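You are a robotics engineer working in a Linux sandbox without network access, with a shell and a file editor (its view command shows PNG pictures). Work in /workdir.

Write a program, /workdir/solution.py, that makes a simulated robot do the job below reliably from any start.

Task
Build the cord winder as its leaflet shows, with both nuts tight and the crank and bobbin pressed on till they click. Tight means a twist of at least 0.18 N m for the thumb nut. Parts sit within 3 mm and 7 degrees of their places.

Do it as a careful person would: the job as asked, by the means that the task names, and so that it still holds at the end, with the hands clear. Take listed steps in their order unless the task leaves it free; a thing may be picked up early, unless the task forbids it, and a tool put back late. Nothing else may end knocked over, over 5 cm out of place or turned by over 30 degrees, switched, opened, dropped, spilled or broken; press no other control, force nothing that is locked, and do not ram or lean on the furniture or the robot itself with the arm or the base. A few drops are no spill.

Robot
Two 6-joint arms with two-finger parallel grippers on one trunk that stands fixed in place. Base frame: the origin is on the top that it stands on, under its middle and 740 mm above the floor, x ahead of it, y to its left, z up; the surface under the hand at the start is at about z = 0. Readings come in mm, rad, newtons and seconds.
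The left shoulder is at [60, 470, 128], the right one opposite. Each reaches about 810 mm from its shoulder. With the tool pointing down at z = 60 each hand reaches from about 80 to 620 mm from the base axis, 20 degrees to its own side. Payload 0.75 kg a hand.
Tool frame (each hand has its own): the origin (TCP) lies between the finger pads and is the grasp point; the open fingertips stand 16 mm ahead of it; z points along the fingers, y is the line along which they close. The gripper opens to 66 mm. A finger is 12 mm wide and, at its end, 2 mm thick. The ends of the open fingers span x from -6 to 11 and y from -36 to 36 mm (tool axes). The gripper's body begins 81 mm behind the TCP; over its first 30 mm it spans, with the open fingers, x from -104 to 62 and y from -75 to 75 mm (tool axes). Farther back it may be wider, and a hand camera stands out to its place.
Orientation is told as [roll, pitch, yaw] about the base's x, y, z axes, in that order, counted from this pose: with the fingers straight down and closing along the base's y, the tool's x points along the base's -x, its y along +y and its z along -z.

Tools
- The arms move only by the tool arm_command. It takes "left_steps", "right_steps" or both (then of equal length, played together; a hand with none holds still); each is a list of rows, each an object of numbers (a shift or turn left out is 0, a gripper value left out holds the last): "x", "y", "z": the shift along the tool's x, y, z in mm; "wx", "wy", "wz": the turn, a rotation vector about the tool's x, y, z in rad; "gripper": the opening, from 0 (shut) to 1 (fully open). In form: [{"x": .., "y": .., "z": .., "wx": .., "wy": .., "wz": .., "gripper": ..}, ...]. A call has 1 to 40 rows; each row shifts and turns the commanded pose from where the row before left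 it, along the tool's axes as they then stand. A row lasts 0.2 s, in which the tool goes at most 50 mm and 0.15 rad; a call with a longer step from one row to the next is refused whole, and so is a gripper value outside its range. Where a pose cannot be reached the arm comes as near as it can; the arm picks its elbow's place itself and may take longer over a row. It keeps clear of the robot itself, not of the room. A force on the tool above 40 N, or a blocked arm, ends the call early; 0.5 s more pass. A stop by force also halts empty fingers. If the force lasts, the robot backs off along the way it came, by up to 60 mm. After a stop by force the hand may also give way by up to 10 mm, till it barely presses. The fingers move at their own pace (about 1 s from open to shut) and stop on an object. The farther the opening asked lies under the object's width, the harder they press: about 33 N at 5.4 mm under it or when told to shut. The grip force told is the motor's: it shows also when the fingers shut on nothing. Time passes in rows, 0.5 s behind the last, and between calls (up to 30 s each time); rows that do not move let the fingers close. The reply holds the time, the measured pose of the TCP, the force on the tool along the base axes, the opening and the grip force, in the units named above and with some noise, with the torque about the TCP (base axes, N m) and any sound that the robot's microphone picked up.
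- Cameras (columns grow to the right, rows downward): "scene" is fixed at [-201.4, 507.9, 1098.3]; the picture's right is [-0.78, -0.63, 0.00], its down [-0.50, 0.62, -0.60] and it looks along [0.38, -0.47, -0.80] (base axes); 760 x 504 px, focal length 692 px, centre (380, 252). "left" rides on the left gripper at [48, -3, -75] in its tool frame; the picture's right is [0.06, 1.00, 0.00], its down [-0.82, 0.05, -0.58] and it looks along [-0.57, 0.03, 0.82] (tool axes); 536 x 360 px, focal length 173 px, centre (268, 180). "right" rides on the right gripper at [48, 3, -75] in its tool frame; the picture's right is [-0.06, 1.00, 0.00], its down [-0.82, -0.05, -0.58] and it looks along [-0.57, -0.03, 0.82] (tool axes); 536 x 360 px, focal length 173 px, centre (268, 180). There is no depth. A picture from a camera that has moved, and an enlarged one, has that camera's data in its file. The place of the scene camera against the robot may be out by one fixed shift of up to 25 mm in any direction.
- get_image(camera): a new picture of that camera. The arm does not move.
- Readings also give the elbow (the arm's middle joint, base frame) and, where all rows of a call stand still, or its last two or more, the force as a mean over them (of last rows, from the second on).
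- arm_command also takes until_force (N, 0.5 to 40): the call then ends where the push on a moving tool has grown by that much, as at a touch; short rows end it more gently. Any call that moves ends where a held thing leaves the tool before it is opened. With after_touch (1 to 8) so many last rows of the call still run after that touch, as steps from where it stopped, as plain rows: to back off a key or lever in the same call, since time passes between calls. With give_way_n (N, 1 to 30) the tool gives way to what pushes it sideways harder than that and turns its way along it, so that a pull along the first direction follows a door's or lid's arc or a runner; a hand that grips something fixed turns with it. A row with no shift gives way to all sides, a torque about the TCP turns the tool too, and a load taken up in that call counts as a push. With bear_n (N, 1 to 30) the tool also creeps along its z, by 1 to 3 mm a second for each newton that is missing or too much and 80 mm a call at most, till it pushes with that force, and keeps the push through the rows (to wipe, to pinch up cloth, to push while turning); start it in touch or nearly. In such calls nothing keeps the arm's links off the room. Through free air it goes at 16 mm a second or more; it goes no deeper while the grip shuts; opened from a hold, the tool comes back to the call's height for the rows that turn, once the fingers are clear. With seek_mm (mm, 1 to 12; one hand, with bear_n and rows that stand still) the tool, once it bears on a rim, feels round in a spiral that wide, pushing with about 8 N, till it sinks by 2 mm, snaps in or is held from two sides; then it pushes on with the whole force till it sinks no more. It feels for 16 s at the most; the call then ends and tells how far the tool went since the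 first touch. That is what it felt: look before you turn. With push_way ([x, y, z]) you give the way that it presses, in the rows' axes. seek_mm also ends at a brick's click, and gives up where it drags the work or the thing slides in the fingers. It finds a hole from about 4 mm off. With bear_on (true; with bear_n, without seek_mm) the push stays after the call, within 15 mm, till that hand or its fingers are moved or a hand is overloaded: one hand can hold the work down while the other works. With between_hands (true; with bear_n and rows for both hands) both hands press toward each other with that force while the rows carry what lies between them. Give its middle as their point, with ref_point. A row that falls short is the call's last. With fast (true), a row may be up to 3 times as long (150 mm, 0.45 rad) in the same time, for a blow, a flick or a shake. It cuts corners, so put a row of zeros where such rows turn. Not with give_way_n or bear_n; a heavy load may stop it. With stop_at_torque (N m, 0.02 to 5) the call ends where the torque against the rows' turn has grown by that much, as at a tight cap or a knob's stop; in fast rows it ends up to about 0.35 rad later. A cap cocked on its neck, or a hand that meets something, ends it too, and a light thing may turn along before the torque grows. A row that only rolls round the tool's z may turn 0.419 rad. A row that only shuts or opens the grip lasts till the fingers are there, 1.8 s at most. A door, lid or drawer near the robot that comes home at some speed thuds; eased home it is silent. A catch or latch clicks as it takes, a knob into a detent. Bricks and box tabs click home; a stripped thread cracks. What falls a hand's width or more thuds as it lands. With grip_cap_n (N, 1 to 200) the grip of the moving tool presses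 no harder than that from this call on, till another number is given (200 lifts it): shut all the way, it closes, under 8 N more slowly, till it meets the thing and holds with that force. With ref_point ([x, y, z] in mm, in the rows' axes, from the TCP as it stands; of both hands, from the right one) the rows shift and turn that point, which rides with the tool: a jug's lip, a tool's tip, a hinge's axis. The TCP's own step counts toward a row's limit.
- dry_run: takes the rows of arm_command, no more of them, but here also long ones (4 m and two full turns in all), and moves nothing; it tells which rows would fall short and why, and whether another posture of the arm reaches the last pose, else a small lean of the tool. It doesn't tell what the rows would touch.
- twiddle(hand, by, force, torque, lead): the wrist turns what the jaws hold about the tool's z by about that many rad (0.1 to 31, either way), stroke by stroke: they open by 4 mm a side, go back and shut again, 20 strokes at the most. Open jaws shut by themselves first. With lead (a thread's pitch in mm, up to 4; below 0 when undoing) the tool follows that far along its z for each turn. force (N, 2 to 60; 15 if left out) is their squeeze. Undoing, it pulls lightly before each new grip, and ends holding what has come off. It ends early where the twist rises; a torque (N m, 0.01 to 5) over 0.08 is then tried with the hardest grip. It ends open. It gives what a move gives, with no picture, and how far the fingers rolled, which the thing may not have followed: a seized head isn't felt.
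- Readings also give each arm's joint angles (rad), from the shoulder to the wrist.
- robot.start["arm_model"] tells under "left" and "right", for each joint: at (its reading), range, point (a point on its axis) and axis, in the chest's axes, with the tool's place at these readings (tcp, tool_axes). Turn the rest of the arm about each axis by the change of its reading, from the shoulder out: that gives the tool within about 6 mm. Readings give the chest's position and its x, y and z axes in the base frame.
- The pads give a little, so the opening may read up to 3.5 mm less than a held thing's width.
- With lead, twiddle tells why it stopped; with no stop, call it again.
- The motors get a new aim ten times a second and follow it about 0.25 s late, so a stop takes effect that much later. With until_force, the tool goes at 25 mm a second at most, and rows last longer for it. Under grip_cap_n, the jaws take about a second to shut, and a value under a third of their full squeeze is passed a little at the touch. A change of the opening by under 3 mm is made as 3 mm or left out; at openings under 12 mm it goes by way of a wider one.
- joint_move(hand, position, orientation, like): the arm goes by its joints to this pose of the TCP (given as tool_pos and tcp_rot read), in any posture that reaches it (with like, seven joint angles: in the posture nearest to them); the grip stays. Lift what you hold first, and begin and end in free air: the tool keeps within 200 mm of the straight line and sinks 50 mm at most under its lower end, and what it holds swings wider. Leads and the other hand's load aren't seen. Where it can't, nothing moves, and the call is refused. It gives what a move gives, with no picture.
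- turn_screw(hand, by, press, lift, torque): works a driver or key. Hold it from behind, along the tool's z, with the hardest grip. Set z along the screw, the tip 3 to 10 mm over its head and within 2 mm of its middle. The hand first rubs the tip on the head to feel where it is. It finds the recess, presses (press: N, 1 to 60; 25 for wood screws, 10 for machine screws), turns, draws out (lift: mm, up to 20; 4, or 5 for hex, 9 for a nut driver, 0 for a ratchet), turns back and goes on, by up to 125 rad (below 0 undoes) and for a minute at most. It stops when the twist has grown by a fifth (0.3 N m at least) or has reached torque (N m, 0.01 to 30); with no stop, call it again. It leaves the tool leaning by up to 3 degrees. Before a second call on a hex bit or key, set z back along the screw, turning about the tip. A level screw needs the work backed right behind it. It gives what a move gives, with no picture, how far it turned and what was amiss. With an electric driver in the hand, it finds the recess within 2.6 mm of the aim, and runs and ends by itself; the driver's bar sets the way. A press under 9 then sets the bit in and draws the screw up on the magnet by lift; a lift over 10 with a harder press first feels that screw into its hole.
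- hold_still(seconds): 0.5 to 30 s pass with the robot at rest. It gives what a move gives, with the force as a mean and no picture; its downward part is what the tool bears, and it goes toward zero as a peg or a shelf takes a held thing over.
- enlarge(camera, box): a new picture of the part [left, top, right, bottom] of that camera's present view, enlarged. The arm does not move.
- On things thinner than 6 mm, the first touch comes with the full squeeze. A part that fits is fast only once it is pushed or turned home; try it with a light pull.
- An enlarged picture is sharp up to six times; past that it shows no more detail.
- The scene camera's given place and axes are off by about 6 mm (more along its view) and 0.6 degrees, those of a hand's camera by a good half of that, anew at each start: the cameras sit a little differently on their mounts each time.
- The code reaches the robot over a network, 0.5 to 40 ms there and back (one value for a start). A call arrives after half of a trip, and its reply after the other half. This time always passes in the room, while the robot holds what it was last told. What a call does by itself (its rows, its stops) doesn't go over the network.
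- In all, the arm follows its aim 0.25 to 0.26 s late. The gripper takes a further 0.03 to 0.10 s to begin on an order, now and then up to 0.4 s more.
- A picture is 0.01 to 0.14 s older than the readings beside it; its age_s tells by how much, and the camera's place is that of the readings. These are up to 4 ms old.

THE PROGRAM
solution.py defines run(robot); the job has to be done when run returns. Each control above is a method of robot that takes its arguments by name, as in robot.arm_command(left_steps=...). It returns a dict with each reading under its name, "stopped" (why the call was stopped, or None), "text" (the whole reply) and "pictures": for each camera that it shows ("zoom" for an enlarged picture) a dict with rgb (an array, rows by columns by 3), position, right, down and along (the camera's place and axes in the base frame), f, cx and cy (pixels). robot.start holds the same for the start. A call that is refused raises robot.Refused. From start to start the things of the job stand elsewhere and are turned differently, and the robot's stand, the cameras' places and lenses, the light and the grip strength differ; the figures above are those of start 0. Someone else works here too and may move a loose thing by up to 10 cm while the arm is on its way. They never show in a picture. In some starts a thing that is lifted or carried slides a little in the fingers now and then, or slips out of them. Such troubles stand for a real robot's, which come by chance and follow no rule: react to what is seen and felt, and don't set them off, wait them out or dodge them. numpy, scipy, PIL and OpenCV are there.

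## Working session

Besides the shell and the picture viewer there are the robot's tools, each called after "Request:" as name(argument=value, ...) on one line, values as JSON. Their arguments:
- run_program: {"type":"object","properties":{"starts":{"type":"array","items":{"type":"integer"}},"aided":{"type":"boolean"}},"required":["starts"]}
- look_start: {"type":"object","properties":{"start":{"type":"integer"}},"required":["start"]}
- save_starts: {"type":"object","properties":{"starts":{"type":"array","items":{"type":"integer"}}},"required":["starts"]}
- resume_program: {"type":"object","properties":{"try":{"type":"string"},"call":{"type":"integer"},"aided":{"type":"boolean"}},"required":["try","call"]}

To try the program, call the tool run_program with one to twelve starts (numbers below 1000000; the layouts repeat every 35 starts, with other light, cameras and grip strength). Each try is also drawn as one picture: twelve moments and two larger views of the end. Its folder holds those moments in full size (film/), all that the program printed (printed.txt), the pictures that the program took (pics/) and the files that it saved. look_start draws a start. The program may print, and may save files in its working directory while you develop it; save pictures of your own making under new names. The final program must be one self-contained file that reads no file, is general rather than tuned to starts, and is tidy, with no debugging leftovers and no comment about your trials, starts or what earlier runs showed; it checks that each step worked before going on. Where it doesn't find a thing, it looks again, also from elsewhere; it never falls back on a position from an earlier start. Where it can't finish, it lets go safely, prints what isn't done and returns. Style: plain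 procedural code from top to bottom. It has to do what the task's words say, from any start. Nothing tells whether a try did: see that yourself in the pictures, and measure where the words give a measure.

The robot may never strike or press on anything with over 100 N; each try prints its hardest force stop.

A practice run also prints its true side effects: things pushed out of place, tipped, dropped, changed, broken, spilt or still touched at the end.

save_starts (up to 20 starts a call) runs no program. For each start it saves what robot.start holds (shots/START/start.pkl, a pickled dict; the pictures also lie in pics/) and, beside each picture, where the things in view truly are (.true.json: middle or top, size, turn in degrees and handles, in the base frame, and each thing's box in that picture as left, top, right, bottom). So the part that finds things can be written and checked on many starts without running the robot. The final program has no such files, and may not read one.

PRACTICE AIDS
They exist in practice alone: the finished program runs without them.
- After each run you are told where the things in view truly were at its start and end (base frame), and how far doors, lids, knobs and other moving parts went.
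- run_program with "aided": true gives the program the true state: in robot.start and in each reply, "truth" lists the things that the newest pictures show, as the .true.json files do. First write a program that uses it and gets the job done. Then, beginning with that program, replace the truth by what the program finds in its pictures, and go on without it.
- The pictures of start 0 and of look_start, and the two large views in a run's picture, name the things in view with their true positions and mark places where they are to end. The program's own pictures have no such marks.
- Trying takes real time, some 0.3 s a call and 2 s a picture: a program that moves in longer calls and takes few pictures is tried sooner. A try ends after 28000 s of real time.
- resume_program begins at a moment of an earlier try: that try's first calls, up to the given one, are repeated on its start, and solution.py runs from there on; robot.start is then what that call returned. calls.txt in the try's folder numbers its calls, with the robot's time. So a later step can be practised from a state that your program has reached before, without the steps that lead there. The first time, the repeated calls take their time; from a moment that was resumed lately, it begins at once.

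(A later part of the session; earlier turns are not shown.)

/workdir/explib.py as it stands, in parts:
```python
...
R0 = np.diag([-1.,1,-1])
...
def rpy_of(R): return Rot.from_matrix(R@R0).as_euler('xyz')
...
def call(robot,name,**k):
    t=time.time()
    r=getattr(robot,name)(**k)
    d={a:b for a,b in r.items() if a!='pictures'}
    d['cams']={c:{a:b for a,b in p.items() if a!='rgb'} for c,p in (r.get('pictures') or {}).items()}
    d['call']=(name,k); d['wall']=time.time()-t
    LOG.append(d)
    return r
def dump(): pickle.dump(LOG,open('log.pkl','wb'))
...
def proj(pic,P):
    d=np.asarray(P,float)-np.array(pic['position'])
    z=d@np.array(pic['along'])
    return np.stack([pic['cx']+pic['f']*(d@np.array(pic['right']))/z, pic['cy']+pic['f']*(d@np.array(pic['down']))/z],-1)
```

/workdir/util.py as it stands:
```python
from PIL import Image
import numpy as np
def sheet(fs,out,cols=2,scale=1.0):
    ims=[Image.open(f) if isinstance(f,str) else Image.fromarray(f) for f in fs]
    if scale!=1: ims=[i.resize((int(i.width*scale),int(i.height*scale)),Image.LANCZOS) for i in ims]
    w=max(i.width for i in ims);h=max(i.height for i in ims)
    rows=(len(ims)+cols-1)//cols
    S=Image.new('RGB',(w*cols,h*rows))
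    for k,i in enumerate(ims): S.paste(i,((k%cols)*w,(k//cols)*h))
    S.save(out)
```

```bash
cd /workdir; cat runs/003*/printed.txt | head -105; ls runs/003*/ runs/003*/pics | head -30
```

```text
t: 3.9
left_tool_pos: [300.0, 398.9, 235.9]
left_tcp_rot: [0.002, 0.015, 0.0]
left_contact_force: [5.2, -2.4, 3.0]
left_moment: [0.03, 0.13, 0.01]
left_opening: 66.1
left_grip_force: 0.1
left_joint angles: [0.286, -0.347, 0.0, 1.901, 0.002, 1.606, 0.286]
left_elbow: [15.8, 482.9, 430.1]
right_tool_pos: [277.5, -104.7, 153.6]
right_tcp_rot: [-0.023, 0.011, 0.005]
right_contact_force: [-4.8, -8.2, -1.5]
right_moment: [-0.25, 0.15, 0.02]
right_opening: 66.1
right_grip_force: 0.0
right_joint angles: [1.035, 0.26, 0.0, 1.477, -0.002, 1.431, 1.028]
right_elbow: [129.0, -354.1, 402.9]
chest position: [-0.0, 0.1, 128.0]
chest axes: [[1.0, 0.0, 0.0], [0.0, 1.0, 0.0], [0.0, 0.0, 1.0]]
[ 280. -100.  160.] [-2.1 -4.2 -6.5] [-0.021, 0.009, 0.006] [-4.4, -7.0, -1.8] 4.6 [] 0.33
t: 4.6
left_tool_pos: [300.0, 398.9, 235.9]
left_tcp_rot: [0.002, 0.015, 0.0]
left_contact_force: [5.2, -1.2, 3.1]
left_mean force: [5.01, -1.92, 2.67]
left_moment: [-0.02, 0.17, 0.01]
left_opening: 66.1
left_grip_force: 0.1
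left_joint angles: [0.286, -0.347, 0.0, 1.901, 0.002, 1.606, 0.286]
left_elbow: [15.8, 482.9, 430.1]
right_tool_pos: [277.9, -104.2, 153.5]
right_tcp_rot: [-0.021, 0.009, 0.006]
right_contact_force: [-4.4, -7.0, -1.8]
right_mean force: [-4.83, -7.29, -1.19]
right_moment: [-0.24, 0.14, 0.0]
right_opening: 66.1
right_grip_force: 0.0
right_joint angles: [1.035, 0.26, 0.0, 1.477, -0.002, 1.429, 1.03]
right_elbow: [129.0, -354.1, 402.9]
right joints allow a turn about the tool's z of: [1.92, -4.014]
chest position: [-0.0, 0.1, 128.0]
chest axes: [[1.0, 0.0, 0.0], [0.0, 1.0, 0.0], [0.0, 0.0, 1.0]]
dir [1, 0, 0]
[ 281. -100.  160.] [-2.9 -3.9 -6.8] [-0.021, 0.011, 0.006] [-5.1, -8.8, -1.2] 5.3 [] 0.32
[ 282. -100.  160.] [-3.1 -2.3 -6.5] [-0.019, 0.009, 0.006] [-5.0, -8.2, -3.0] 6.0 [] 0.66
[ 283. -100.  160.] [-3.7 -2.5 -7.2] [-0.021, 0.009, 0.004] [-5.2, -8.6, -1.9] 6.8 [] 0.33
[ 284. -100.  160.] [-3.4 -2.8 -6.8] [-0.019, 0.009, 0.002] [-4.6, -6.8, -1.9] 7.5 [] 0.36
[ 285. -100.  160.] [-4.1 -2.8 -7.5] [-0.021, 0.009, 0.002] [-5.2, -8.8, -2.6] 8.2 [] 0.37
[ 286. -100.  160.] [-3.9 -3.3 -7.6] [-0.021, 0.009, 0.002] [-3.9, -6.8, -2.2] 8.9 [] 0.34
dir [-1, 0, 0]
[ 285. -100.  160.] [-2.7 -3.  -7.2] [-0.019, 0.009, 0.002] [-6.0, -8.2, -3.1] 9.6 [] 0.36
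[ 284. -100.  160.] [-1.6 -2.9 -7.1] [-0.019, 0.009, 0.002] [-4.3, -7.2, -1.5] 10.3 [] 0.31
[ 283. -100.  160.] [-0.6 -2.8 -7. ] [-0.019, 0.009, 0.002] [-4.4, -7.5, -3.3] 11.1 [] 0.52
[ 282. -100.  160.] [ 0.  -2.4 -6.9] [-0.018, 0.007, 0.002] [-2.7, -6.5, -2.3] 11.8 [] 0.32
[ 281. -100.  160.] [ 1.  -2.3 -6.8] [-0.018, 0.007, 0.002] [0.3, -0.6, -0.4] 12.5 [] 0.28
[ 280. -100.  160.] [ 0.8 -1.7 -6.9] [-0.018, 0.007, 0.002] [1.7, 3.5, 1.8] 13.2 [] 0.3
dir [0, 1, 0]
[280. -99. 160.] [ 0.3 -2.3 -6.8] [-0.018, 0.007, 0.0] [0.0, -0.4, 0.9] 13.9 [] 0.3
[280. -98. 160.] [ 0.  -3.1 -6.8] [-0.018, 0.007, 0.0] [-1.8, -4.8, -1.4] 14.7 [] 0.3
[280. -97. 160.] [-0.1 -3.9 -6.8] [-0.018, 0.007, 0.0] [-3.0, -4.2, -0.1] 15.4 [] 0.31
[280. -96. 160.] [-0.8 -3.9 -6.7] [-0.018, 0.007, 0.002] [-5.1, -8.7, -2.8] 16.1 [] 0.5
[280. -95. 160.] [-1.3 -3.4 -6.5] [-0.016, 0.007, 0.002] [-4.6, -8.6, -2.6] 16.8 [] 0.34
[280. -94. 160.] [-1.1 -4.  -6.5] [-0.016, 0.007, 0.0] [-3.8, -9.2, -3.7] 17.6 [] 0.38
dir [0, -1, 0]
[280. -95. 160.] [-1.  -2.9 -6.8] [-0.018, 0.007, 0.002] [-3.4, -7.0, -2.1] 18.3 [] 0.32
[280. -96. 160.] [-1.  -1.9 -6.7] [-0.016, 0.007, 0.002] [-2.0, -3.5, -0.7] 19.0 [] 0.36
[280. -97. 160.] [-1.  -0.8 -6.7] [-0.016, 0.007, 0.002] [-2.1, -3.2, 0.0] 19.7 [] 0.39
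[280. -98. 160.] [-1.   0.1 -6.7] [-0.018, 0.007, 0.002] [0.8, 1.9, 1.0] 20.4 [] 0.44
[280. -99. 160.] [-1.4  0.7 -7.3] [-0.019, 0.007, 0.0] [4.4, 6.1, 3.2] 21.1 [] 0.5
[ 280. -100.  160.] [-1.5  0.4 -9.2] [-0.023, 0.01, 0.002] [4.1, 6.4, 2.7] 21.9 [] 0.3
dir [0, 0, -1]
[ 280. -100.  159.] [-1.5  0.4 -8.2] [-0.023, 0.01, 0.002] [3.2, 6.6, 2.7] 22.6 [] 0.3
[ 280. -100.  158.] [-1.3  0.8 -7.6] [-0.019, 0.009, 0.001] [3.4, 6.9, 3.0] 23.3 [] 0.32
[ 280. -100.  157.] [-1.3  0.7 -7.1] [-0.019, 0.009, 0.001] [3.5, 6.0, 2.4] 24.0 [] 0.32
[ 280. -100.  156.] [-1.1  0.6 -7.4] [-0.019, 0.009, 0.001] [2.8, 6.7, 3.2] 24.7 [] 0.28
[ 280. -100.  155.] [-1.1  0.5 -6.5] [-0.019, 0.009, 0.001] [3.3, 6.2, 2.8] 25.5 [] 0.3
[ 280. -100.  154.] [-1.2  0.2 -6.8] [-0.018, 0.007, 0.002] [3.1, 6.3, 3.4] 26.2 [] 0.49
dir [0, 0, 1]
[ 280. -100.  155.] [-1.1  0.  -8. ] [-0.018, 0.007, 0.002] [-0.8, 0.8, -1.0] 26.9 [] 0.28
[ 280. -100.  156.] [-1.1  0.  -9. ] [-0.018, 0.007, 0.002] [2.5, 2.7, 0.4] 27.6 [] 0.41
[ 280. -100.  157.] [-1.2 -0.3 -9.8] [-0.019, 0.008, 0.002] [0.4, -0.7, -1.6] 28.3 [] 0.33
[ 280. -100.  158.] [ -1.4  -0.6 -10.7] [-0.021, 0.008, 0.002] [-0.3, 1.8, -1.5] 29.1 [] 0.3
[ 280. -100.  159.] [ -1.4  -0.7 -11.6] [-0.021, 0.008, 0.002] [0.3, 1.4, -1.4] 29.8 [] 0.31
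[ 280. -100.  160.] [ -1.6  -1.3 -12.8] [-0.025, 0.012, 0.002] [-0.9, -1.8, -3.2] 30.5 [] 0.45
[ 300. -100.  160.] [-1.6 -3.  -6.7] [-0.016, 0.007, -0.002] [-4.9, -8.8, -3.0] 31.2 [] 0.68
[ 280. -100.  160.] [  0.    0.4 -11.9] [-0.03, 0.014, 0.005] [6.9, 10.5, 1.8] 31.9 [] 0.33
[280. -80. 160.] [-1.9 -2.7 -7.2] [-0.015, 0.007, 0.004] [-5.5, -9.2, -3.7] 32.7 [] 0.32
[ 280. -100.  160.] [ -0.6   1.4 -12.6] [-0.03, 0.014, 0.0] [6.0, 9.9, 0.7] 33.4 [] 0.3
[ 280. -100.  180.] [ -2.2  -1.  -17.1] [-0.037, 0.019, 0.0] [0.2, 0.4, -4.9] 34.1 [] 0.34
[ 280. -100.  160.] [-1.1  0.5 -7.4] [-0.021, 0.01, 0.0] [3.3, 6.9, 2.8] 34.8 [] 0.36
[ 280. -100.  155.] [-1.1  0.8 -6.1] [-0.019, 0.007, 0.002] [2.1, 6.2, 2.6] 35.5 [] 0.32
[ 280. -100.  150.] [-1.5  0.1 -5.1] [-0.017, 0.007, 0.002] [2.6, 4.7, 2.8] 36.3 [] 0.5
[ 280. -100.  145.] [-1.3  0.  -4.5] [-0.014, 0.005, 0.001] [1.8, 4.6, 3.7] 37.0 [] 0.31
[ 280. -100.  140.] [-1.6 -0.2 -3.2] [-0.012, 0.005, 0.002] [1.9, 3.6, 3.8] 37.7 [] 0.34
[ 280. -100.  135.] [-1.6 -0.5 -2.8] [-0.011, 0.003, 0.002] [1.0, 1.5, 3.3] 38.4 [] 0.35
[ 280. -100.  130.] [-1.8 -0.8 -1.6] [-0.009, 0.002, 0.002] [0.7, 2.0, 4.1] 39.1 [] 0.35
t: 41.6
left_tool_pos: [299.2, 399.8, 236.0]
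left_tcp_rot: [0.002, 0.012, 0.002]
left_contact_force: [0.4, -0.3, 0.0]
left_mean force: [1.25, -0.59, 0.14]
left_moment: [0.01, 0.02, 0.03]
left_opening: 66.1
left_grip_force: 0.0
left_joint angles: [0.284, -0.353, 0.0, 1.906, 0.002, 1.602, 0.286]
runs/003_start0/:
calls.txt
film
film.png
log.pkl
pics
printed.txt
solution.py

runs/003_start0/pics:
000_left.json
000_left.png
000_right.json
000_right.png
000_scene.json
000_scene.png
061_right.json
061_right.png
062_zoom.json
062_zoom.png
063_zoom.json
063_zoom.png
064_zoom.json
064_zoom.png
```

```bash
cd /workdir; python3 -c "
from util import *
p='runs/003_start0/pics/'
sheet([p+'061_right.png',p+'062_zoom.png',p+'063_zoom.png',p+'064_zoom.png'],'pics/a.png',2,1.3)"
```

```text
(no output)
```

View /workdir/pics/a.png

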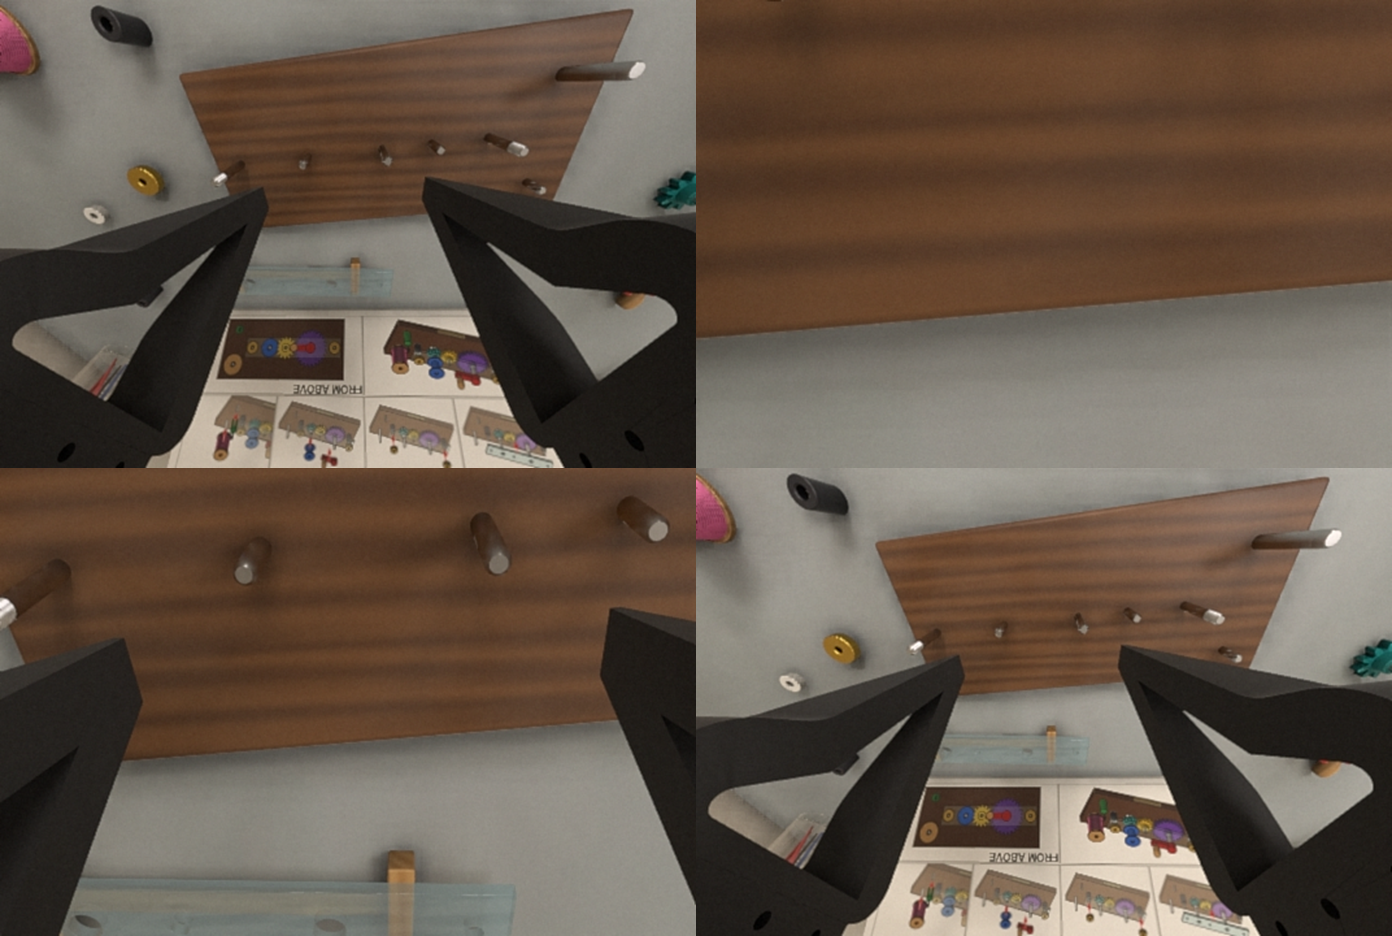

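```bash
cd /workdir; cat >> explib.py <<'EOF'
def mosaic(robot,cam,box,zoom,name=None):
    W,H=(760,504) if cam=='scene' else (536,360)
    tw,th=W/zoom,H/zoom
    nx=int(np.ceil((box[2]-box[0])/tw-1e-6)); ny=int(np.ceil((box[3]-box[1])/th-1e-6))
    x0=np.clip((box[0]+box[2])/2-nx*tw/2,0,W-nx*tw); y0=np.clip((box[1]+box[3])/2-ny*th/2,0,H-ny*th)
    out=np.zeros((ny*H,nx*W,3),np.uint8); first=None
    for j in range(ny):
        for i in range(nx):
            r=call(robot,'enlarge',camera=cam,box=[float(x0+i*tw),float(y0+j*th),float(x0+(i+1)*tw),float(y0+(j+1)*th)])
            p=r['pictures']['zoom']
            if first is None: first=dict(p)
            else:
                e=(p['cx']+i*W-first['cx'],p['cy']+j*H-first['cy'],p['f']-first['f'])
                if max(map(abs,e))>0.2: print('tile off',e)
            out[j*H:(j+1)*H,i*W:(i+1)*W]=p['rgb']
    first['rgb']=out
    if name:
        Image.fromarray(out).save(name+'.png'); pickle.dump({k:v for k,v in first.items() if k!='rgb'},open(name+'.pkl','wb'))
    return first
EOF
cat > exp.py <<'EOF'
def run(robot):
    T={}
    for t in robot.start['truth']: T.setdefault(t['name'],[]).append(t)
    def view(h,P,yaw,pitch,dist,name,half=(89,60)):
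        # aim the tool z at P with the TCP dist before it; the target lies on the camera's axis roughly
        R=Rot.from_euler('z',yaw).as_matrix()@Rot.from_euler('y',pitch).as_matrix()@R0
        cam=np.array([48,0,-75.]); al=np.array([-0.57+0.2,0,0.82+0.1]); al/=np.linalg.norm(al)
        p=np.array(P,float)-R@(cam+al*dist)
        try:
            r=call(robot,'joint_move',hand=h,position=[float(x) for x in p],orientation=[float(x) for x in rpy_of(R)])
        except robot.Refused as e:
            print(name,'refused',e); return
        r=call(robot,'get_image',camera=h)
        pic=r['pictures'][h]
        u=proj(pic,P)
        print(name,np.round(p),u,r['stopped'],[t for t in r.get('truth',[]) if np.linalg.norm(np.array(t['centre'])-P)<5])
        mosaic(robot,h,[u[0]-half[0],u[1]-half[1],u[0]+half[0],u[1]+half[1]],6,name)
    call(robot,'joint_move',hand='left',position=[300,400,240],orientation=[0,0,0])
    mosaic(robot,'scene',[140,20,520,440],6,'scene6')
    c=lambda n,i=0: T[n][i]['centre']
    for n,d in (('crank',150),('small gear',170),('large gear',170),('medium gear',150)):
        for k,(yaw,pitch) in enumerate(((-0.6,0.25),(-0.6,-0.35),(0.9,-0.3),(-2.0,-0.3))):
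            view('left',c(n),yaw,pitch,d,n.replace(' ','')+str(k))
    view('left',c('cord guide'),-1.5,0.2,170,'guide0')
    view('left',c('cord guide'),-1.5,-0.3,170,'guide1')
    call(robot,'joint_move',hand='left',position=[300,400,240],orientation=[0,0,0])
    for n,d in (('thumb nut',140),('empty bobbin',160),('cord spool',180)):
        for k,(yaw,pitch) in enumerate(((0.8,0.25),(0.8,-0.35))):
            view('right',c(n),yaw,pitch,d,n.replace(' ','')+str(k))
    view('right',c('white bush',1),1.0,-0.2,140,'bush0')
    view('right',c('black pillar',1),1.0,-0.2,150,'pillar0')
    view('right',c('gear cover'),0.0,0.4,220,'cover0',(133,60))
    view('right',c('winder base'),0.0,0.3,240,'base0',(178,90))
    view('right',c('winder base'),0.0,-0.3,240,'base1',(178,90))
    view('right',[570,-100,100],0.0,-0.5,260,'leaf0',(178,120))
    dump()
EOF
cat explib.py exp.py > solution.py
```

```text
(no output)
```

Request:
run_program(starts=[0], aided=true)

```text
start 0: the program ran to its end; ended at 83 s after 227 calls; force stops 0; side effects: none; picture: runs/004_start0/film.png
truly, at the start (base frame, mm): winder base middle [280.0, -74.0, 33.0], turned 93.0 degrees; white bush middle [134.0, 32.0, 4.0], turned -100.0 degrees; white bush middle [150.0, -107.0, 4.0], turned 159.0 degrees; white bush middle [335.0, -364.0, 4.0], turned -30.0 degrees; large gear middle [198.0, 198.0, 27.0], turned -130.0 degrees; medium gear middle [342.0, 271.0, 9.0], turned 164.0 degrees; small gear middle [332.0, 191.0, 28.0], turned 51.0 degrees; black pillar middle [446.0, -364.0, 13.0], turned -141.0 degrees; black pillar middle [201.0, -243.0, 13.0], turned -113.0 degrees; gear cover middle [425.0, -172.0, 15.0], turned -93.0 degrees; cord spool middle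 [199.0, -341.0, 25.0], turned -92.0 degrees; cord guide middle [96.0, 53.0, 28.0], turned -73.0 degrees; thumb nut middle [300.0, -289.0, 7.0], turned 122.0 degrees; thumb nut middle [387.0, -358.0, 7.0], turned 58.0 degrees; crank middle [459.0, 212.0, 10.0], turned 66.0 degrees; empty bobbin middle [111.0, -230.0, 15.0], turned -95.0 degrees
truly, at the end (base frame, mm): winder base middle [280.0, -74.0, 33.0], turned 93.0 degrees; white bush middle [134.0, 32.0, 4.0], turned -100.0 degrees; white bush middle [192.0, -44.0, 4.0], turned 158.0 degrees; white bush middle [335.0, -364.0, 4.0], turned -30.0 degrees; large gear middle [198.0, 198.0, 27.0], turned -130.0 degrees; medium gear middle [342.0, 271.0, 9.0], turned 164.0 degrees; small gear middle [320.0, 181.0, 28.0], turned 43.0 degrees; black pillar middle [446.0, -364.0, 13.0], turned -141.0 degrees; black pillar middle [201.0, -243.0, 13.0], turned -113.0 degrees; gear cover middle [425.0, -172.0, 15.0], turned -93.0 degrees; cord spool middle [199.0, -341.0, 25.0], turned -92.0 degrees; cord guide middle [96.0, 53.0, 28.0], turned -73.0 degrees; thumb nut middle [300.0, -289.0, 7.0], turned 122.0 degrees; thumb nut middle [387.0, -358.0, 7.0], turned 58.0 degrees; crank middle [459.0, 212.0, 10.0], turned 66.0 degrees; empty bobbin middle [111.0, -230.0, 15.0], turned -95.0 degrees
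05, -0.3000000000000682, -0.7999999999999545)
tile off (0.09999999999990905, 0.0, -0.7999999999999545)
bush0 [ 142. -120.   57.] [274.37246243 151.26482241] None []
tile off (0.0999999999999659, 0.3000000000000682, 0.7999999999999545)
tile off (0.0, 0.3000000000000682, 0.0)
tile off (0.0999999999999659, 0.3000000000000682, 0.7999999999999545)
pillar0 [ 190. -260.   74.] [269.1333134  140.72248714] None [{'name': 'black pillar', 'centre': [201.0, -243.0, 13.0], 'size': [16.0, 16.0, 26.0], 'yaw': -113.0, 'tilt': 0, 'foot_top_z': [0.0, 26.0]}]
tile off (0.10000000000002274, -0.2999999999999545, -0.7999999999999545)
tile off (0.10000000000002274, 0.0, -0.7999999999999545)
cover0 [ 444. -172.  147.] [271.26707394 140.62671103] None [{'name': 'gear cover', 'centre': [425.0, -172.0, 15.0], 'size': [218.0, 40.0, 6.0], 'yaw': -93.0, 'tilt': 0, 'foot_top_z': [12.0, 18.0]}]
tile off (0.20000000000004547, 0.0, 0.0)
tile off (0.5, -0.2999999999999545, -0.7999999999999545)
tile off (0.20000000000004547, 0.0, 0.0)
tile off (0.5, 0.0, -0.7999999999999545)
base0 [284. -74. 186.] [271.8293003  142.02262318] None [{'name': 'winder base', 'centre': [280.0, -74.0, 33.0], 'size': [280.0, 124.0, 66.0], 'yaw': 93.0, 'tilt': 0, 'foot_top_z': [0.0, 66.0]}]
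tile off (0.2999999999999545, -0.39999999999997726, -0.7999999999999545)
tile off (0.2999999999999545, -0.20000000000004547, -0.7999999999999545)
tile off (0.2999999999999545, 0.10000000000002274, -0.7999999999999545)
base1 [197. -74. 162.] [273.22844941 146.14173472] None [{'name': 'winder base', 'centre': [280.0, -74.0, 33.0], 'size': [280.0, 124.0, 66.0], 'yaw': 93.0, 'tilt': 0, 'foot_top_z': [0.0, 66.0]}]
tile off (0.20000000000004547, 0.0, 0.0)
tile off (0.2999999999999545, -0.39999999999997726, -0.7999999999999545)
tile off (0.20000000000004547, 0.0, 0.0)
tile off (0.2999999999999545, -0.1999999999999318, -0.7999999999999545)
tile off (0.20000000000004547, 0.0, 0.0)
tile off (0.2999999999999545, 0.10000000000002274, -0.7999999999999545)
leaf0 [ 447. -100.  222.] [274.72769495 146.7210027 ] None []
tile off (0.20000000000004547, 0.0, 0.0)
tile off (0.2999999999999545, -0.599999999999909, -0.7999999999999545)
tile off (0.20000000000004547, 0.0, 0.0)
tile off (0.2999999999999545, -0.2999999999999545, -0.7999999999999545)
tile off (0.20000000000004547, 0.0, 0.0)
tile off (0.2999999999999545, 0.0, -0.7999999999999545)
tile off (0.20000000000004547, 0.0, 0.0)
tile off (0.2999999999999545, 0.3000000000000682, -0.7999999999999545)
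```

```bash
cd /workdir; d=$(ls -d runs/* | tail -1); echo $d; cut -c1-250 $d/printed.txt | head -60; ls $d
```

```text
runs/004_start0
tile off (0.40000000000009095, 0.2999999999999545, 1.0999999999994543)
tile off (0.6000000000001364, 0.0, 0.0)
tile off (0.40000000000009095, 0.2999999999999545, 1.0999999999994543)
tile off (0.6000000000001364, 0.09999999999990905, 0.0)
tile off (0.0, 0.2999999999999545, 0.0)
tile off (0.40000000000009095, 0.2999999999999545, 1.0999999999994543)
tile off (0.6000000000001364, 0.2999999999999545, 0.0)
tile off (0.0, 0.3999999999998636, 0.0)
tile off (0.40000000000009095, 0.2999999999999545, 1.0999999999994543)
tile off (0.6000000000001364, 0.3999999999998636, 0.0)
tile off (0.0, 0.5, 0.0)
tile off (0.40000000000009095, 0.2999999999999545, 1.0999999999994543)
tile off (0.6000000000001364, 0.5, 0.0)
crank0 [466. 207.  74.] [266.54832922 147.36945632] None [{'name': 'crank', 'centre': [459.0, 212.0, 10.0], 'size': [58.0, 22.0, 36.0], 'yaw': 66.0, 'tilt': 89, 'foot_top_z': [-4.0, 24.0]}]
tile off (0.10000000000002274, -0.3000000000000682, -0.7999999999999545)
tile off (0.10000000000002274, 0.0, -0.7999999999999545)
crank1 [435. 229.  68.] [268.11099605 155.30236652] None [{'name': 'crank', 'centre': [459.0, 212.0, 10.0], 'size': [58.0, 22.0, 36.0], 'yaw': 66.0, 'tilt': 89, 'foot_top_z': [-4.0, 24.0]}]
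tile off (0.20000000000004547, 0.0, 0.0)
tile off (0.20000000000004547, 0.0, 0.0)
crank2 [442. 191.  69.] [259.94575257 144.47489157] None [{'name': 'crank', 'centre': [459.0, 212.0, 10.0], 'size': [58.0, 22.0, 36.0], 'yaw': 66.0, 'tilt': 89, 'foot_top_z': [-4.0, 24.0]}]
tile off (0.10000000000002274, -0.2999999999999545, -0.7999999999999545)
tile off (0.10000000000002274, 0.0, -0.7999999999999545)
crank3 [470. 236.  69.] [272.41784391 150.42243511] None [{'name': 'crank', 'centre': [459.0, 212.0, 10.0], 'size': [58.0, 22.0, 36.0], 'yaw': 66.0, 'tilt': 89, 'foot_top_z': [-4.0, 24.0]}]
tile off (0.10000000000002274, -0.3000000000000682, -0.7999999999999545)
tile off (0.10000000000002274, 0.0, -0.7999999999999545)
smallgear0 [337. 188. 112.] [265.40313911 143.36081278] None [{'name': 'small gear', 'centre': [332.0, 191.0, 28.0], 'size': [35.0, 34.0, 55.0], 'yaw': 51.0, 'tilt': 0, 'foot_top_z': [0.0, 55.0]}]
tile off (0.20000000000004547, 0.0, 0.0)
tile off (0.20000000000004547, 0.0, 0.0)
smallgear1 [297. 215. 100.] [263.94253081 148.00547262] None [{'name': 'small gear', 'centre': [332.0, 191.0, 28.0], 'size': [35.0, 34.0, 55.0], 'yaw': 51.0, 'tilt': 0, 'foot_top_z': [0.0, 55.0]}]
tile off (0.10000000000002274, -0.2999999999999545, -0.7999999999999545)
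tile off (0.10000000000002274, 0.0, -0.7999999999999545)
smallgear2 [308. 160. 102.] [261.5975829  142.06214302] None [{'name': 'small gear', 'centre': [332.0, 191.0, 28.0], 'size': [35.0, 34.0, 55.0], 'yaw': 51.0, 'tilt': 0, 'foot_top_z': [0.0, 55.0]}]
tile off (0.20000000000004547, 0.0, 0.0)
tile off (0.20000000000004547, 0.0, 0.0)
smallgear3 [348. 227. 102.] [270.31116807 147.64858248] None [{'name': 'small gear', 'centre': [332.0, 191.0, 28.0], 'size': [35.0, 34.0, 55.0], 'yaw': 51.0, 'tilt': 0, 'foot_top_z': [0.0, 55.0]}]
largegear0 [203. 195. 111.] [264.90539327 143.75248207] None [{'name': 'large gear', 'centre': [198.0, 198.0, 27.0], 'size': [77.0, 77.0, 53.0], 'yaw': -130.0, 'tilt': 0, 'foot_top_z': [0.0, 53.0]}]
tile off (0.20000000000004547, 0.0, 0.0)
tile off (0.20000000000004547, 0.0, 0.0)
largegear1 [163. 222.  99.] [263.46304065 145.07244974] None [{'name': 'large gear', 'centre': [198.0, 198.0, 27.0], 'size': [77.0, 77.0, 53.0], 'yaw': -130.0, 'tilt': 0, 'foot_top_z': [0.0, 53.0]}]
tile off (0.10000000000002274, 0.2999999999999545, 0.7999999999999545)
tile off (0.0, 0.2999999999999545, 0.0)
tile off (0.10000000000002274, 0.2999999999999545, 0.7999999999999545)
largegear2 [174. 167. 101.] [262.93867264 140.27199928] None [{'name': 'large gear', 'centre': [198.0, 198.0, 27.0], 'size': [77.0, 77.0, 53.0], 'yaw': -130.0, 'tilt': 0, 'foot_top_z': [0.0, 53.0]}]
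tile off (0.10000000000002274, -0.3000000000000682, -0.7999999999999545)
tile off (0.10000000000002274, 0.0, -0.7999999999999545)
largegear3 [214. 234. 101.] [269.53218177 144.69941823] None [{'name': 'large gear', 'centre': [198.0, 198.0, 27.0], 'size': [77.0, 77.0, 53.0], 'yaw': -130.0, 'tilt': 0, 'foot_top_z': [0.0, 53.0]}]
tile off (0.10000000000002274, -0.2999999999999545, -0.7999999999999545)
tile off (0.10000000000002274, 0.0, -0.7999999999999545)
mediumgear0 [349. 266.  73.] [268.53698975 146.97276584] None [{'name': 'medium gear', 'centre': [342.0, 271.0, 9.0], 'size': [47.0, 47.0, 17.0], 'yaw': 164.0, 'tilt': 0, 'foot_top_z': [0.0, 17.0]}]
tile off (0.10000000000002274, -0.2999999999999545, -0.7999999999999545)
tile off (0.10000000000002274, 0.0, -0.7999999999999545)
mediumgear1 [318. 288.  67.] [265.59405749 147.71314245] None [{'name': 'medium gear', 'centre': [342.0, 271.0, 9.0], 'size': [47.0, 47.0, 17.0], 'yaw': 164.0, 'tilt': 0, 'foot_top_z': [0.0, 17.0]}]
tile off (0.20000000000004547, 0.0, 0.0)
tile off (0.20000000000004547, 0.0, 0.0)
mediumgear2 [325. 250.  68.] [260.26976632 142.19304295] None [{'name': 'medium gear', 'centre': [342.0, 271.0, 9.0], 'size': [47.0, 47.0, 17.0], 'yaw': 164.0, 'tilt': 0, 'foot_top_z': [0.0, 17.0]}]
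tile off (0.09999999999990905, 0.2999999999999545, 0.7999999999999545)
tile off (0.0, 0.2999999999999545, 0.0)
tile off (0.09999999999990905, 0.2999999999999545, 0.7999999999999545)
mediumgear3 [353. 295.  68.] [271.64128825 146.32325687] None [{'name': 'medium gear', 'centre': [342.0, 271.0, 9.0], 'size': [47.0, 47.0, 17.0], 'yaw': 164.0, 'tilt': 0, 'foot_top_z': [0.0, 17.0]}]
tile off (0.10000000000002274, -0.3000000000000682, -0.7999999999999545)
base0.pkl
base0.png
base1.pkl
base1.png
bush0.pkl
bush0.png
calls.txt
cordspool0.pkl
cordspool0.png
cordspool1.pkl
cordspool1.png
cover0.pkl
cover0.png
crank0.pkl
crank0.png
crank1.pkl
crank1.png
crank2.pkl
crank2.png
crank3.pkl
crank3.png
emptybobbin0.pkl
emptybobbin0.png
emptybobbin1.pkl
emptybobbin1.png
film
film.png
guide0.pkl
guide0.png
guide1.pkl
guide1.png
largegear0.pkl
largegear0.png
largegear1.pkl
largegear1.png
largegear2.pkl
largegear2.png
largegear3.pkl
largegear3.png
leaf0.pkl
leaf0.png
log.pkl
mediumgear0.pkl
mediumgear0.png
mediumgear1.pkl
mediumgear1.png
mediumgear2.pkl
mediumgear2.png
mediumgear3.pkl
mediumgear3.png
pics
pillar0.pkl
pillar0.png
printed.txt
scene6.pkl
scene6.png
smallgear0.pkl
smallgear0.png
smallgear1.pkl
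smallgear1.png
smallgear2.pkl
smallgear2.png
smallgear3.pkl
smallgear3.png
solution.py
thumbnut0.pkl
thumbnut0.png
thumbnut1.pkl
thumbnut1.png
```

```bash
cd /workdir; python3 -c "
from util import *
p='runs/004_start0/'
sheet([p+'crank%d.png'%i for i in range(4)],'pics/a.png',2,0.85)
sheet([p+'smallgear%d.png'%i for i in range(2)]+[p+'largegear%d.png'%i for i in range(2)],'pics/b.png',2,0.85)"
```

```text
(no output)
```

View /workdir/pics/a.png

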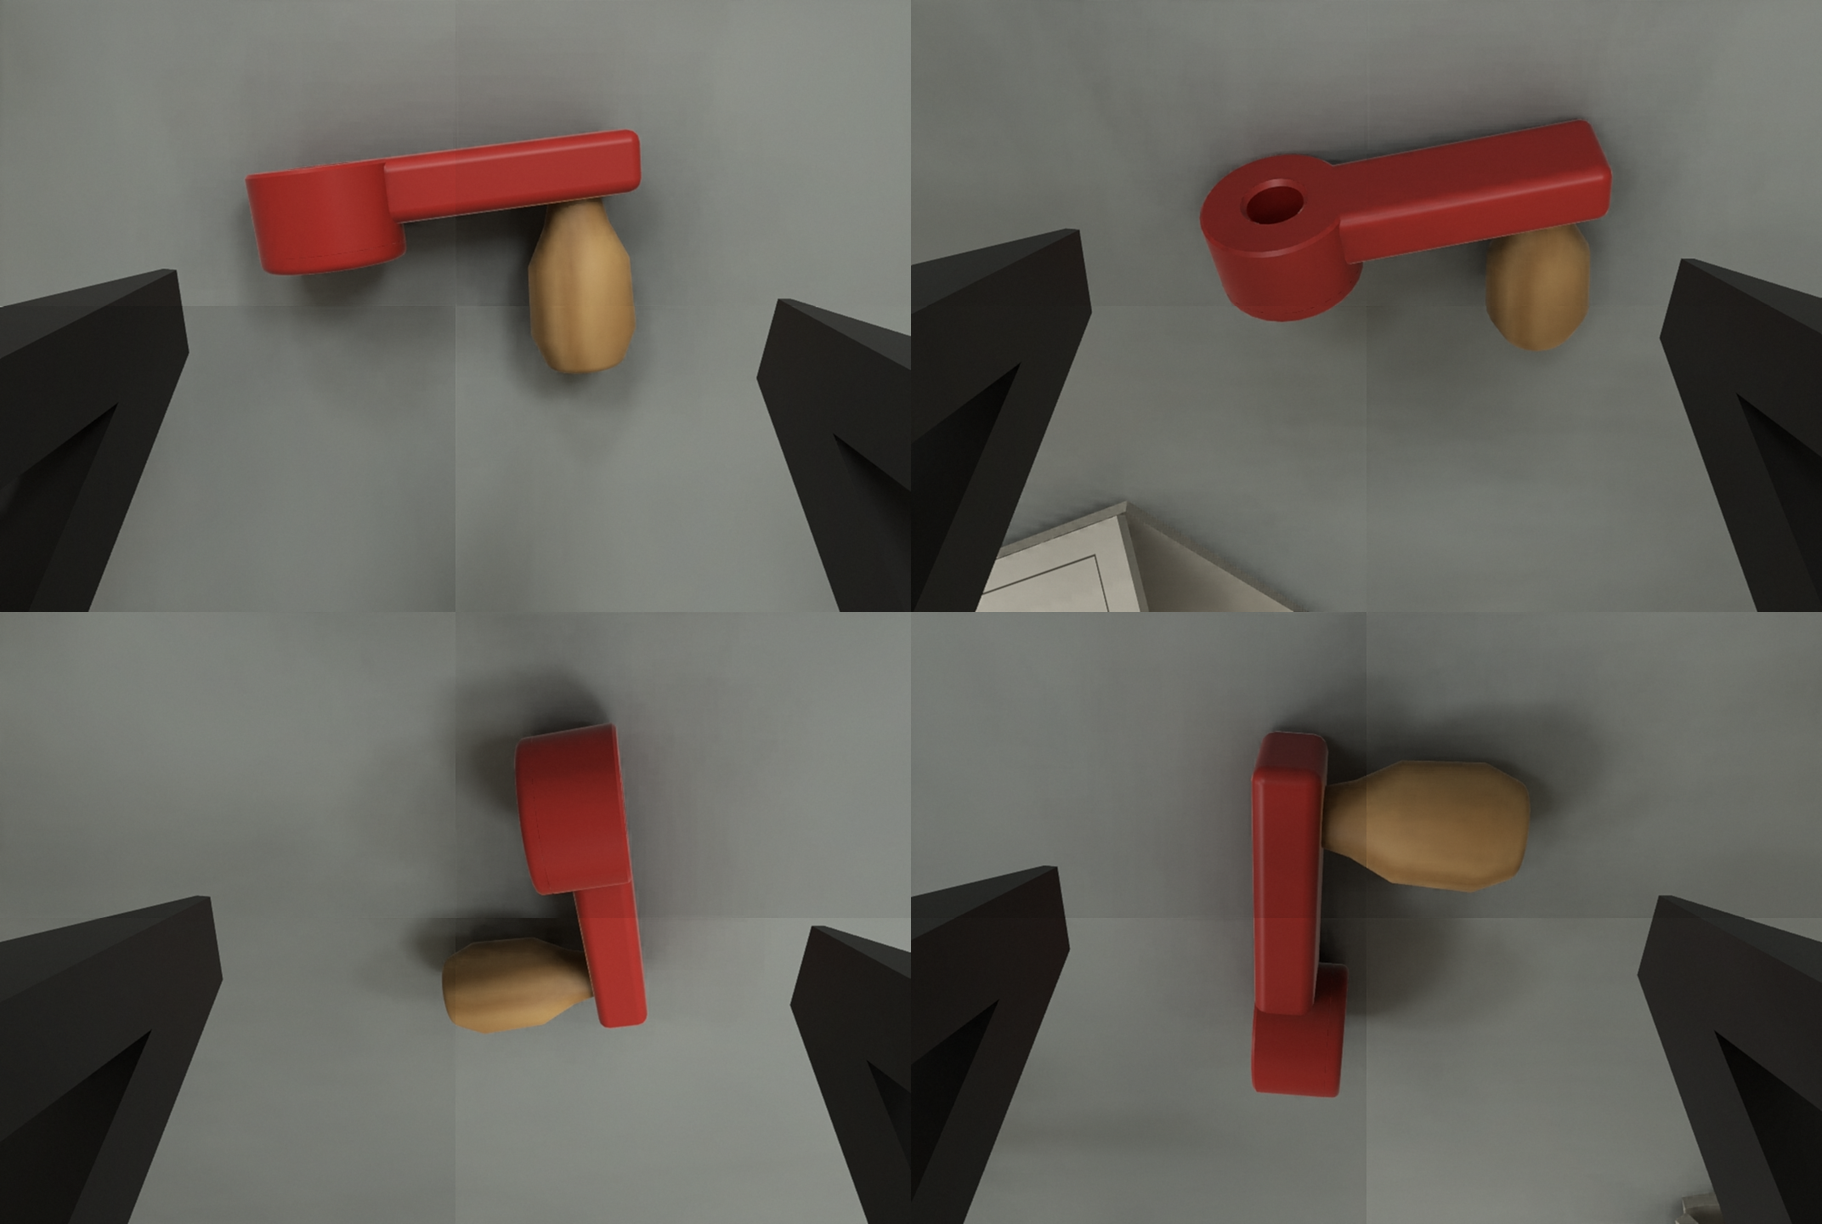

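View /workdir/pics/b.png

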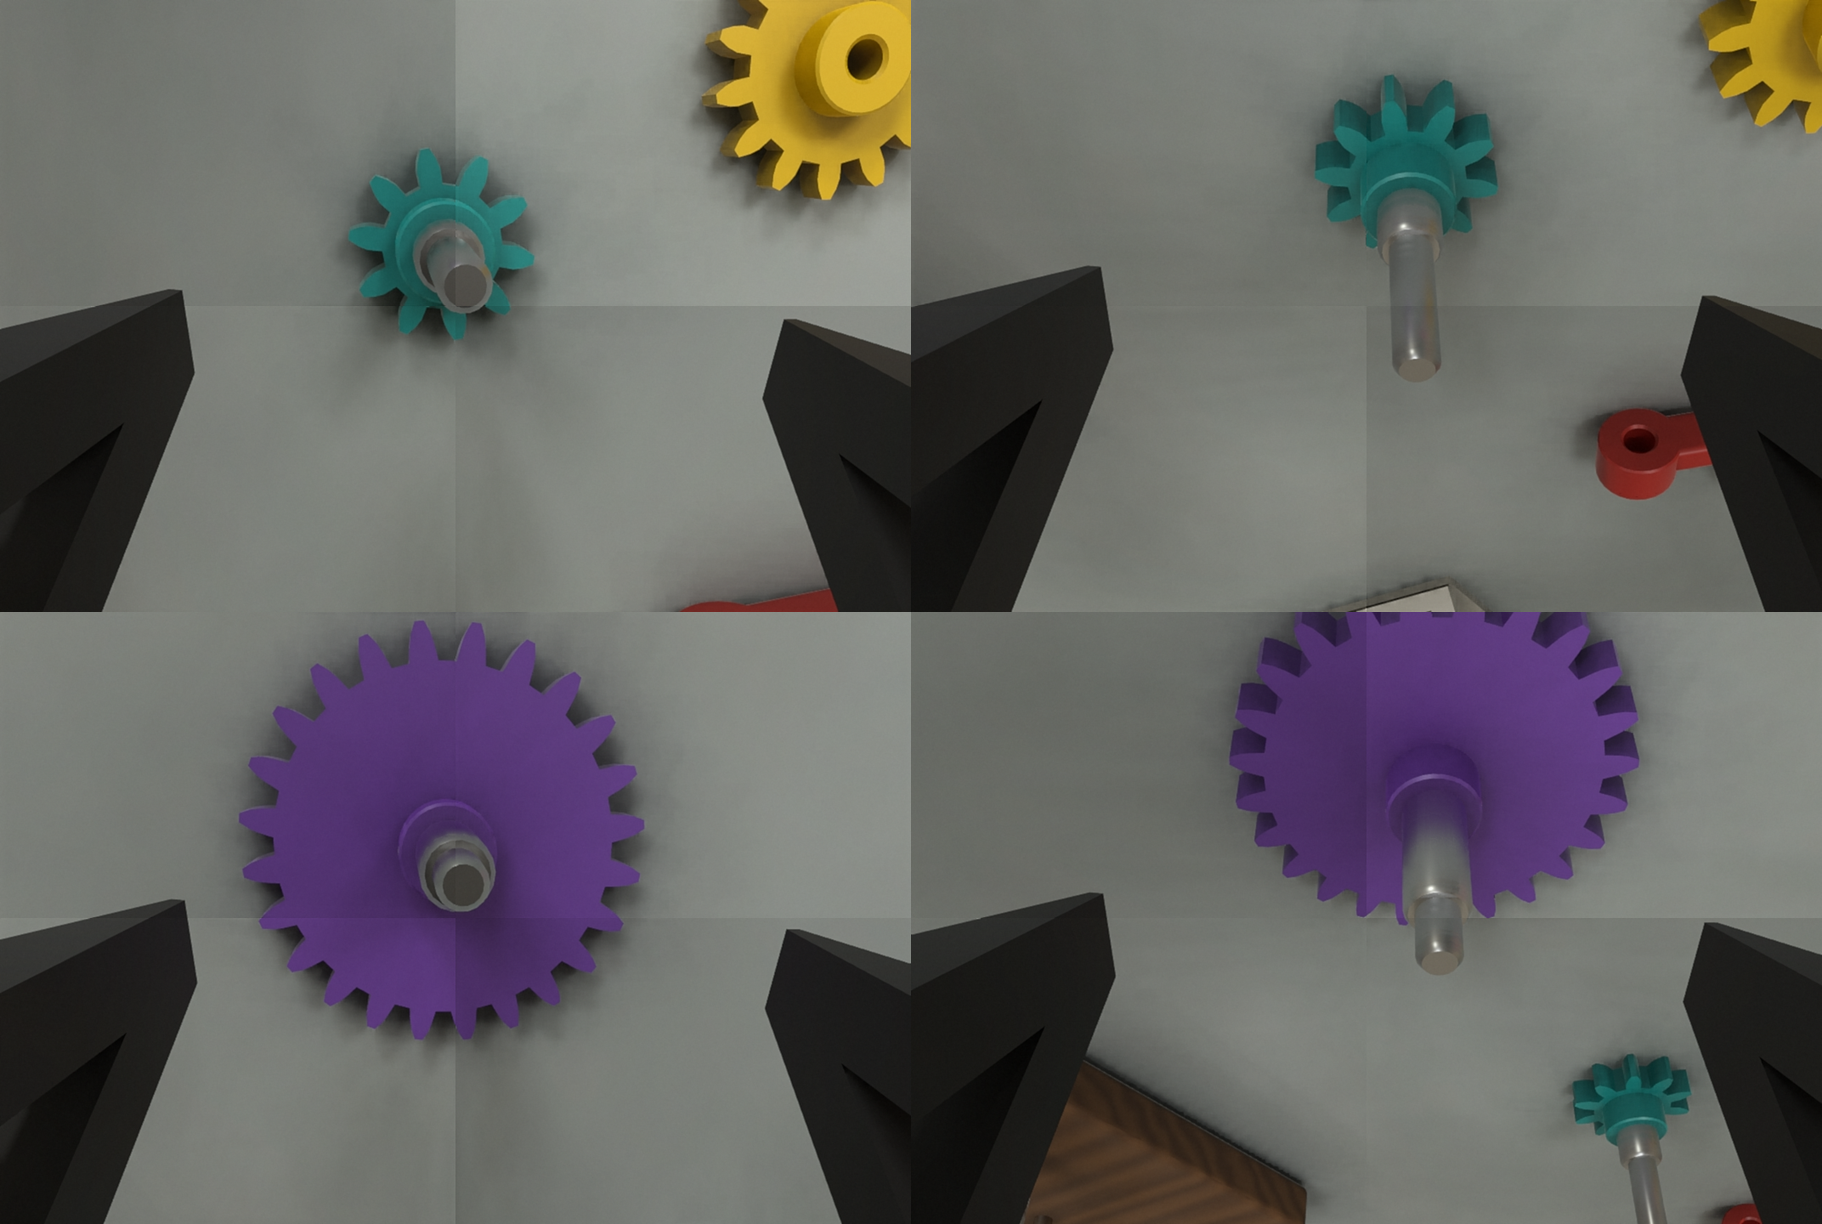

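```bash
cd /workdir; python3 -c "
from util import *
p='runs/004_start0/'
def c(n,b=(236,60,836,600)): return np.array(Image.open(p+n+'.png').crop(b))
sheet([c(n) for n in ['thumbnut0','thumbnut1','emptybobbin0','emptybobbin1','cordspool1','guide1','bush0','pillar0','mediumgear1']],'pics/a.png',3,0.9)
sheet([p+'cover0.png',p+'base1.png'],'pics/b.png',1,0.8)"
```

```text
(no output)
```

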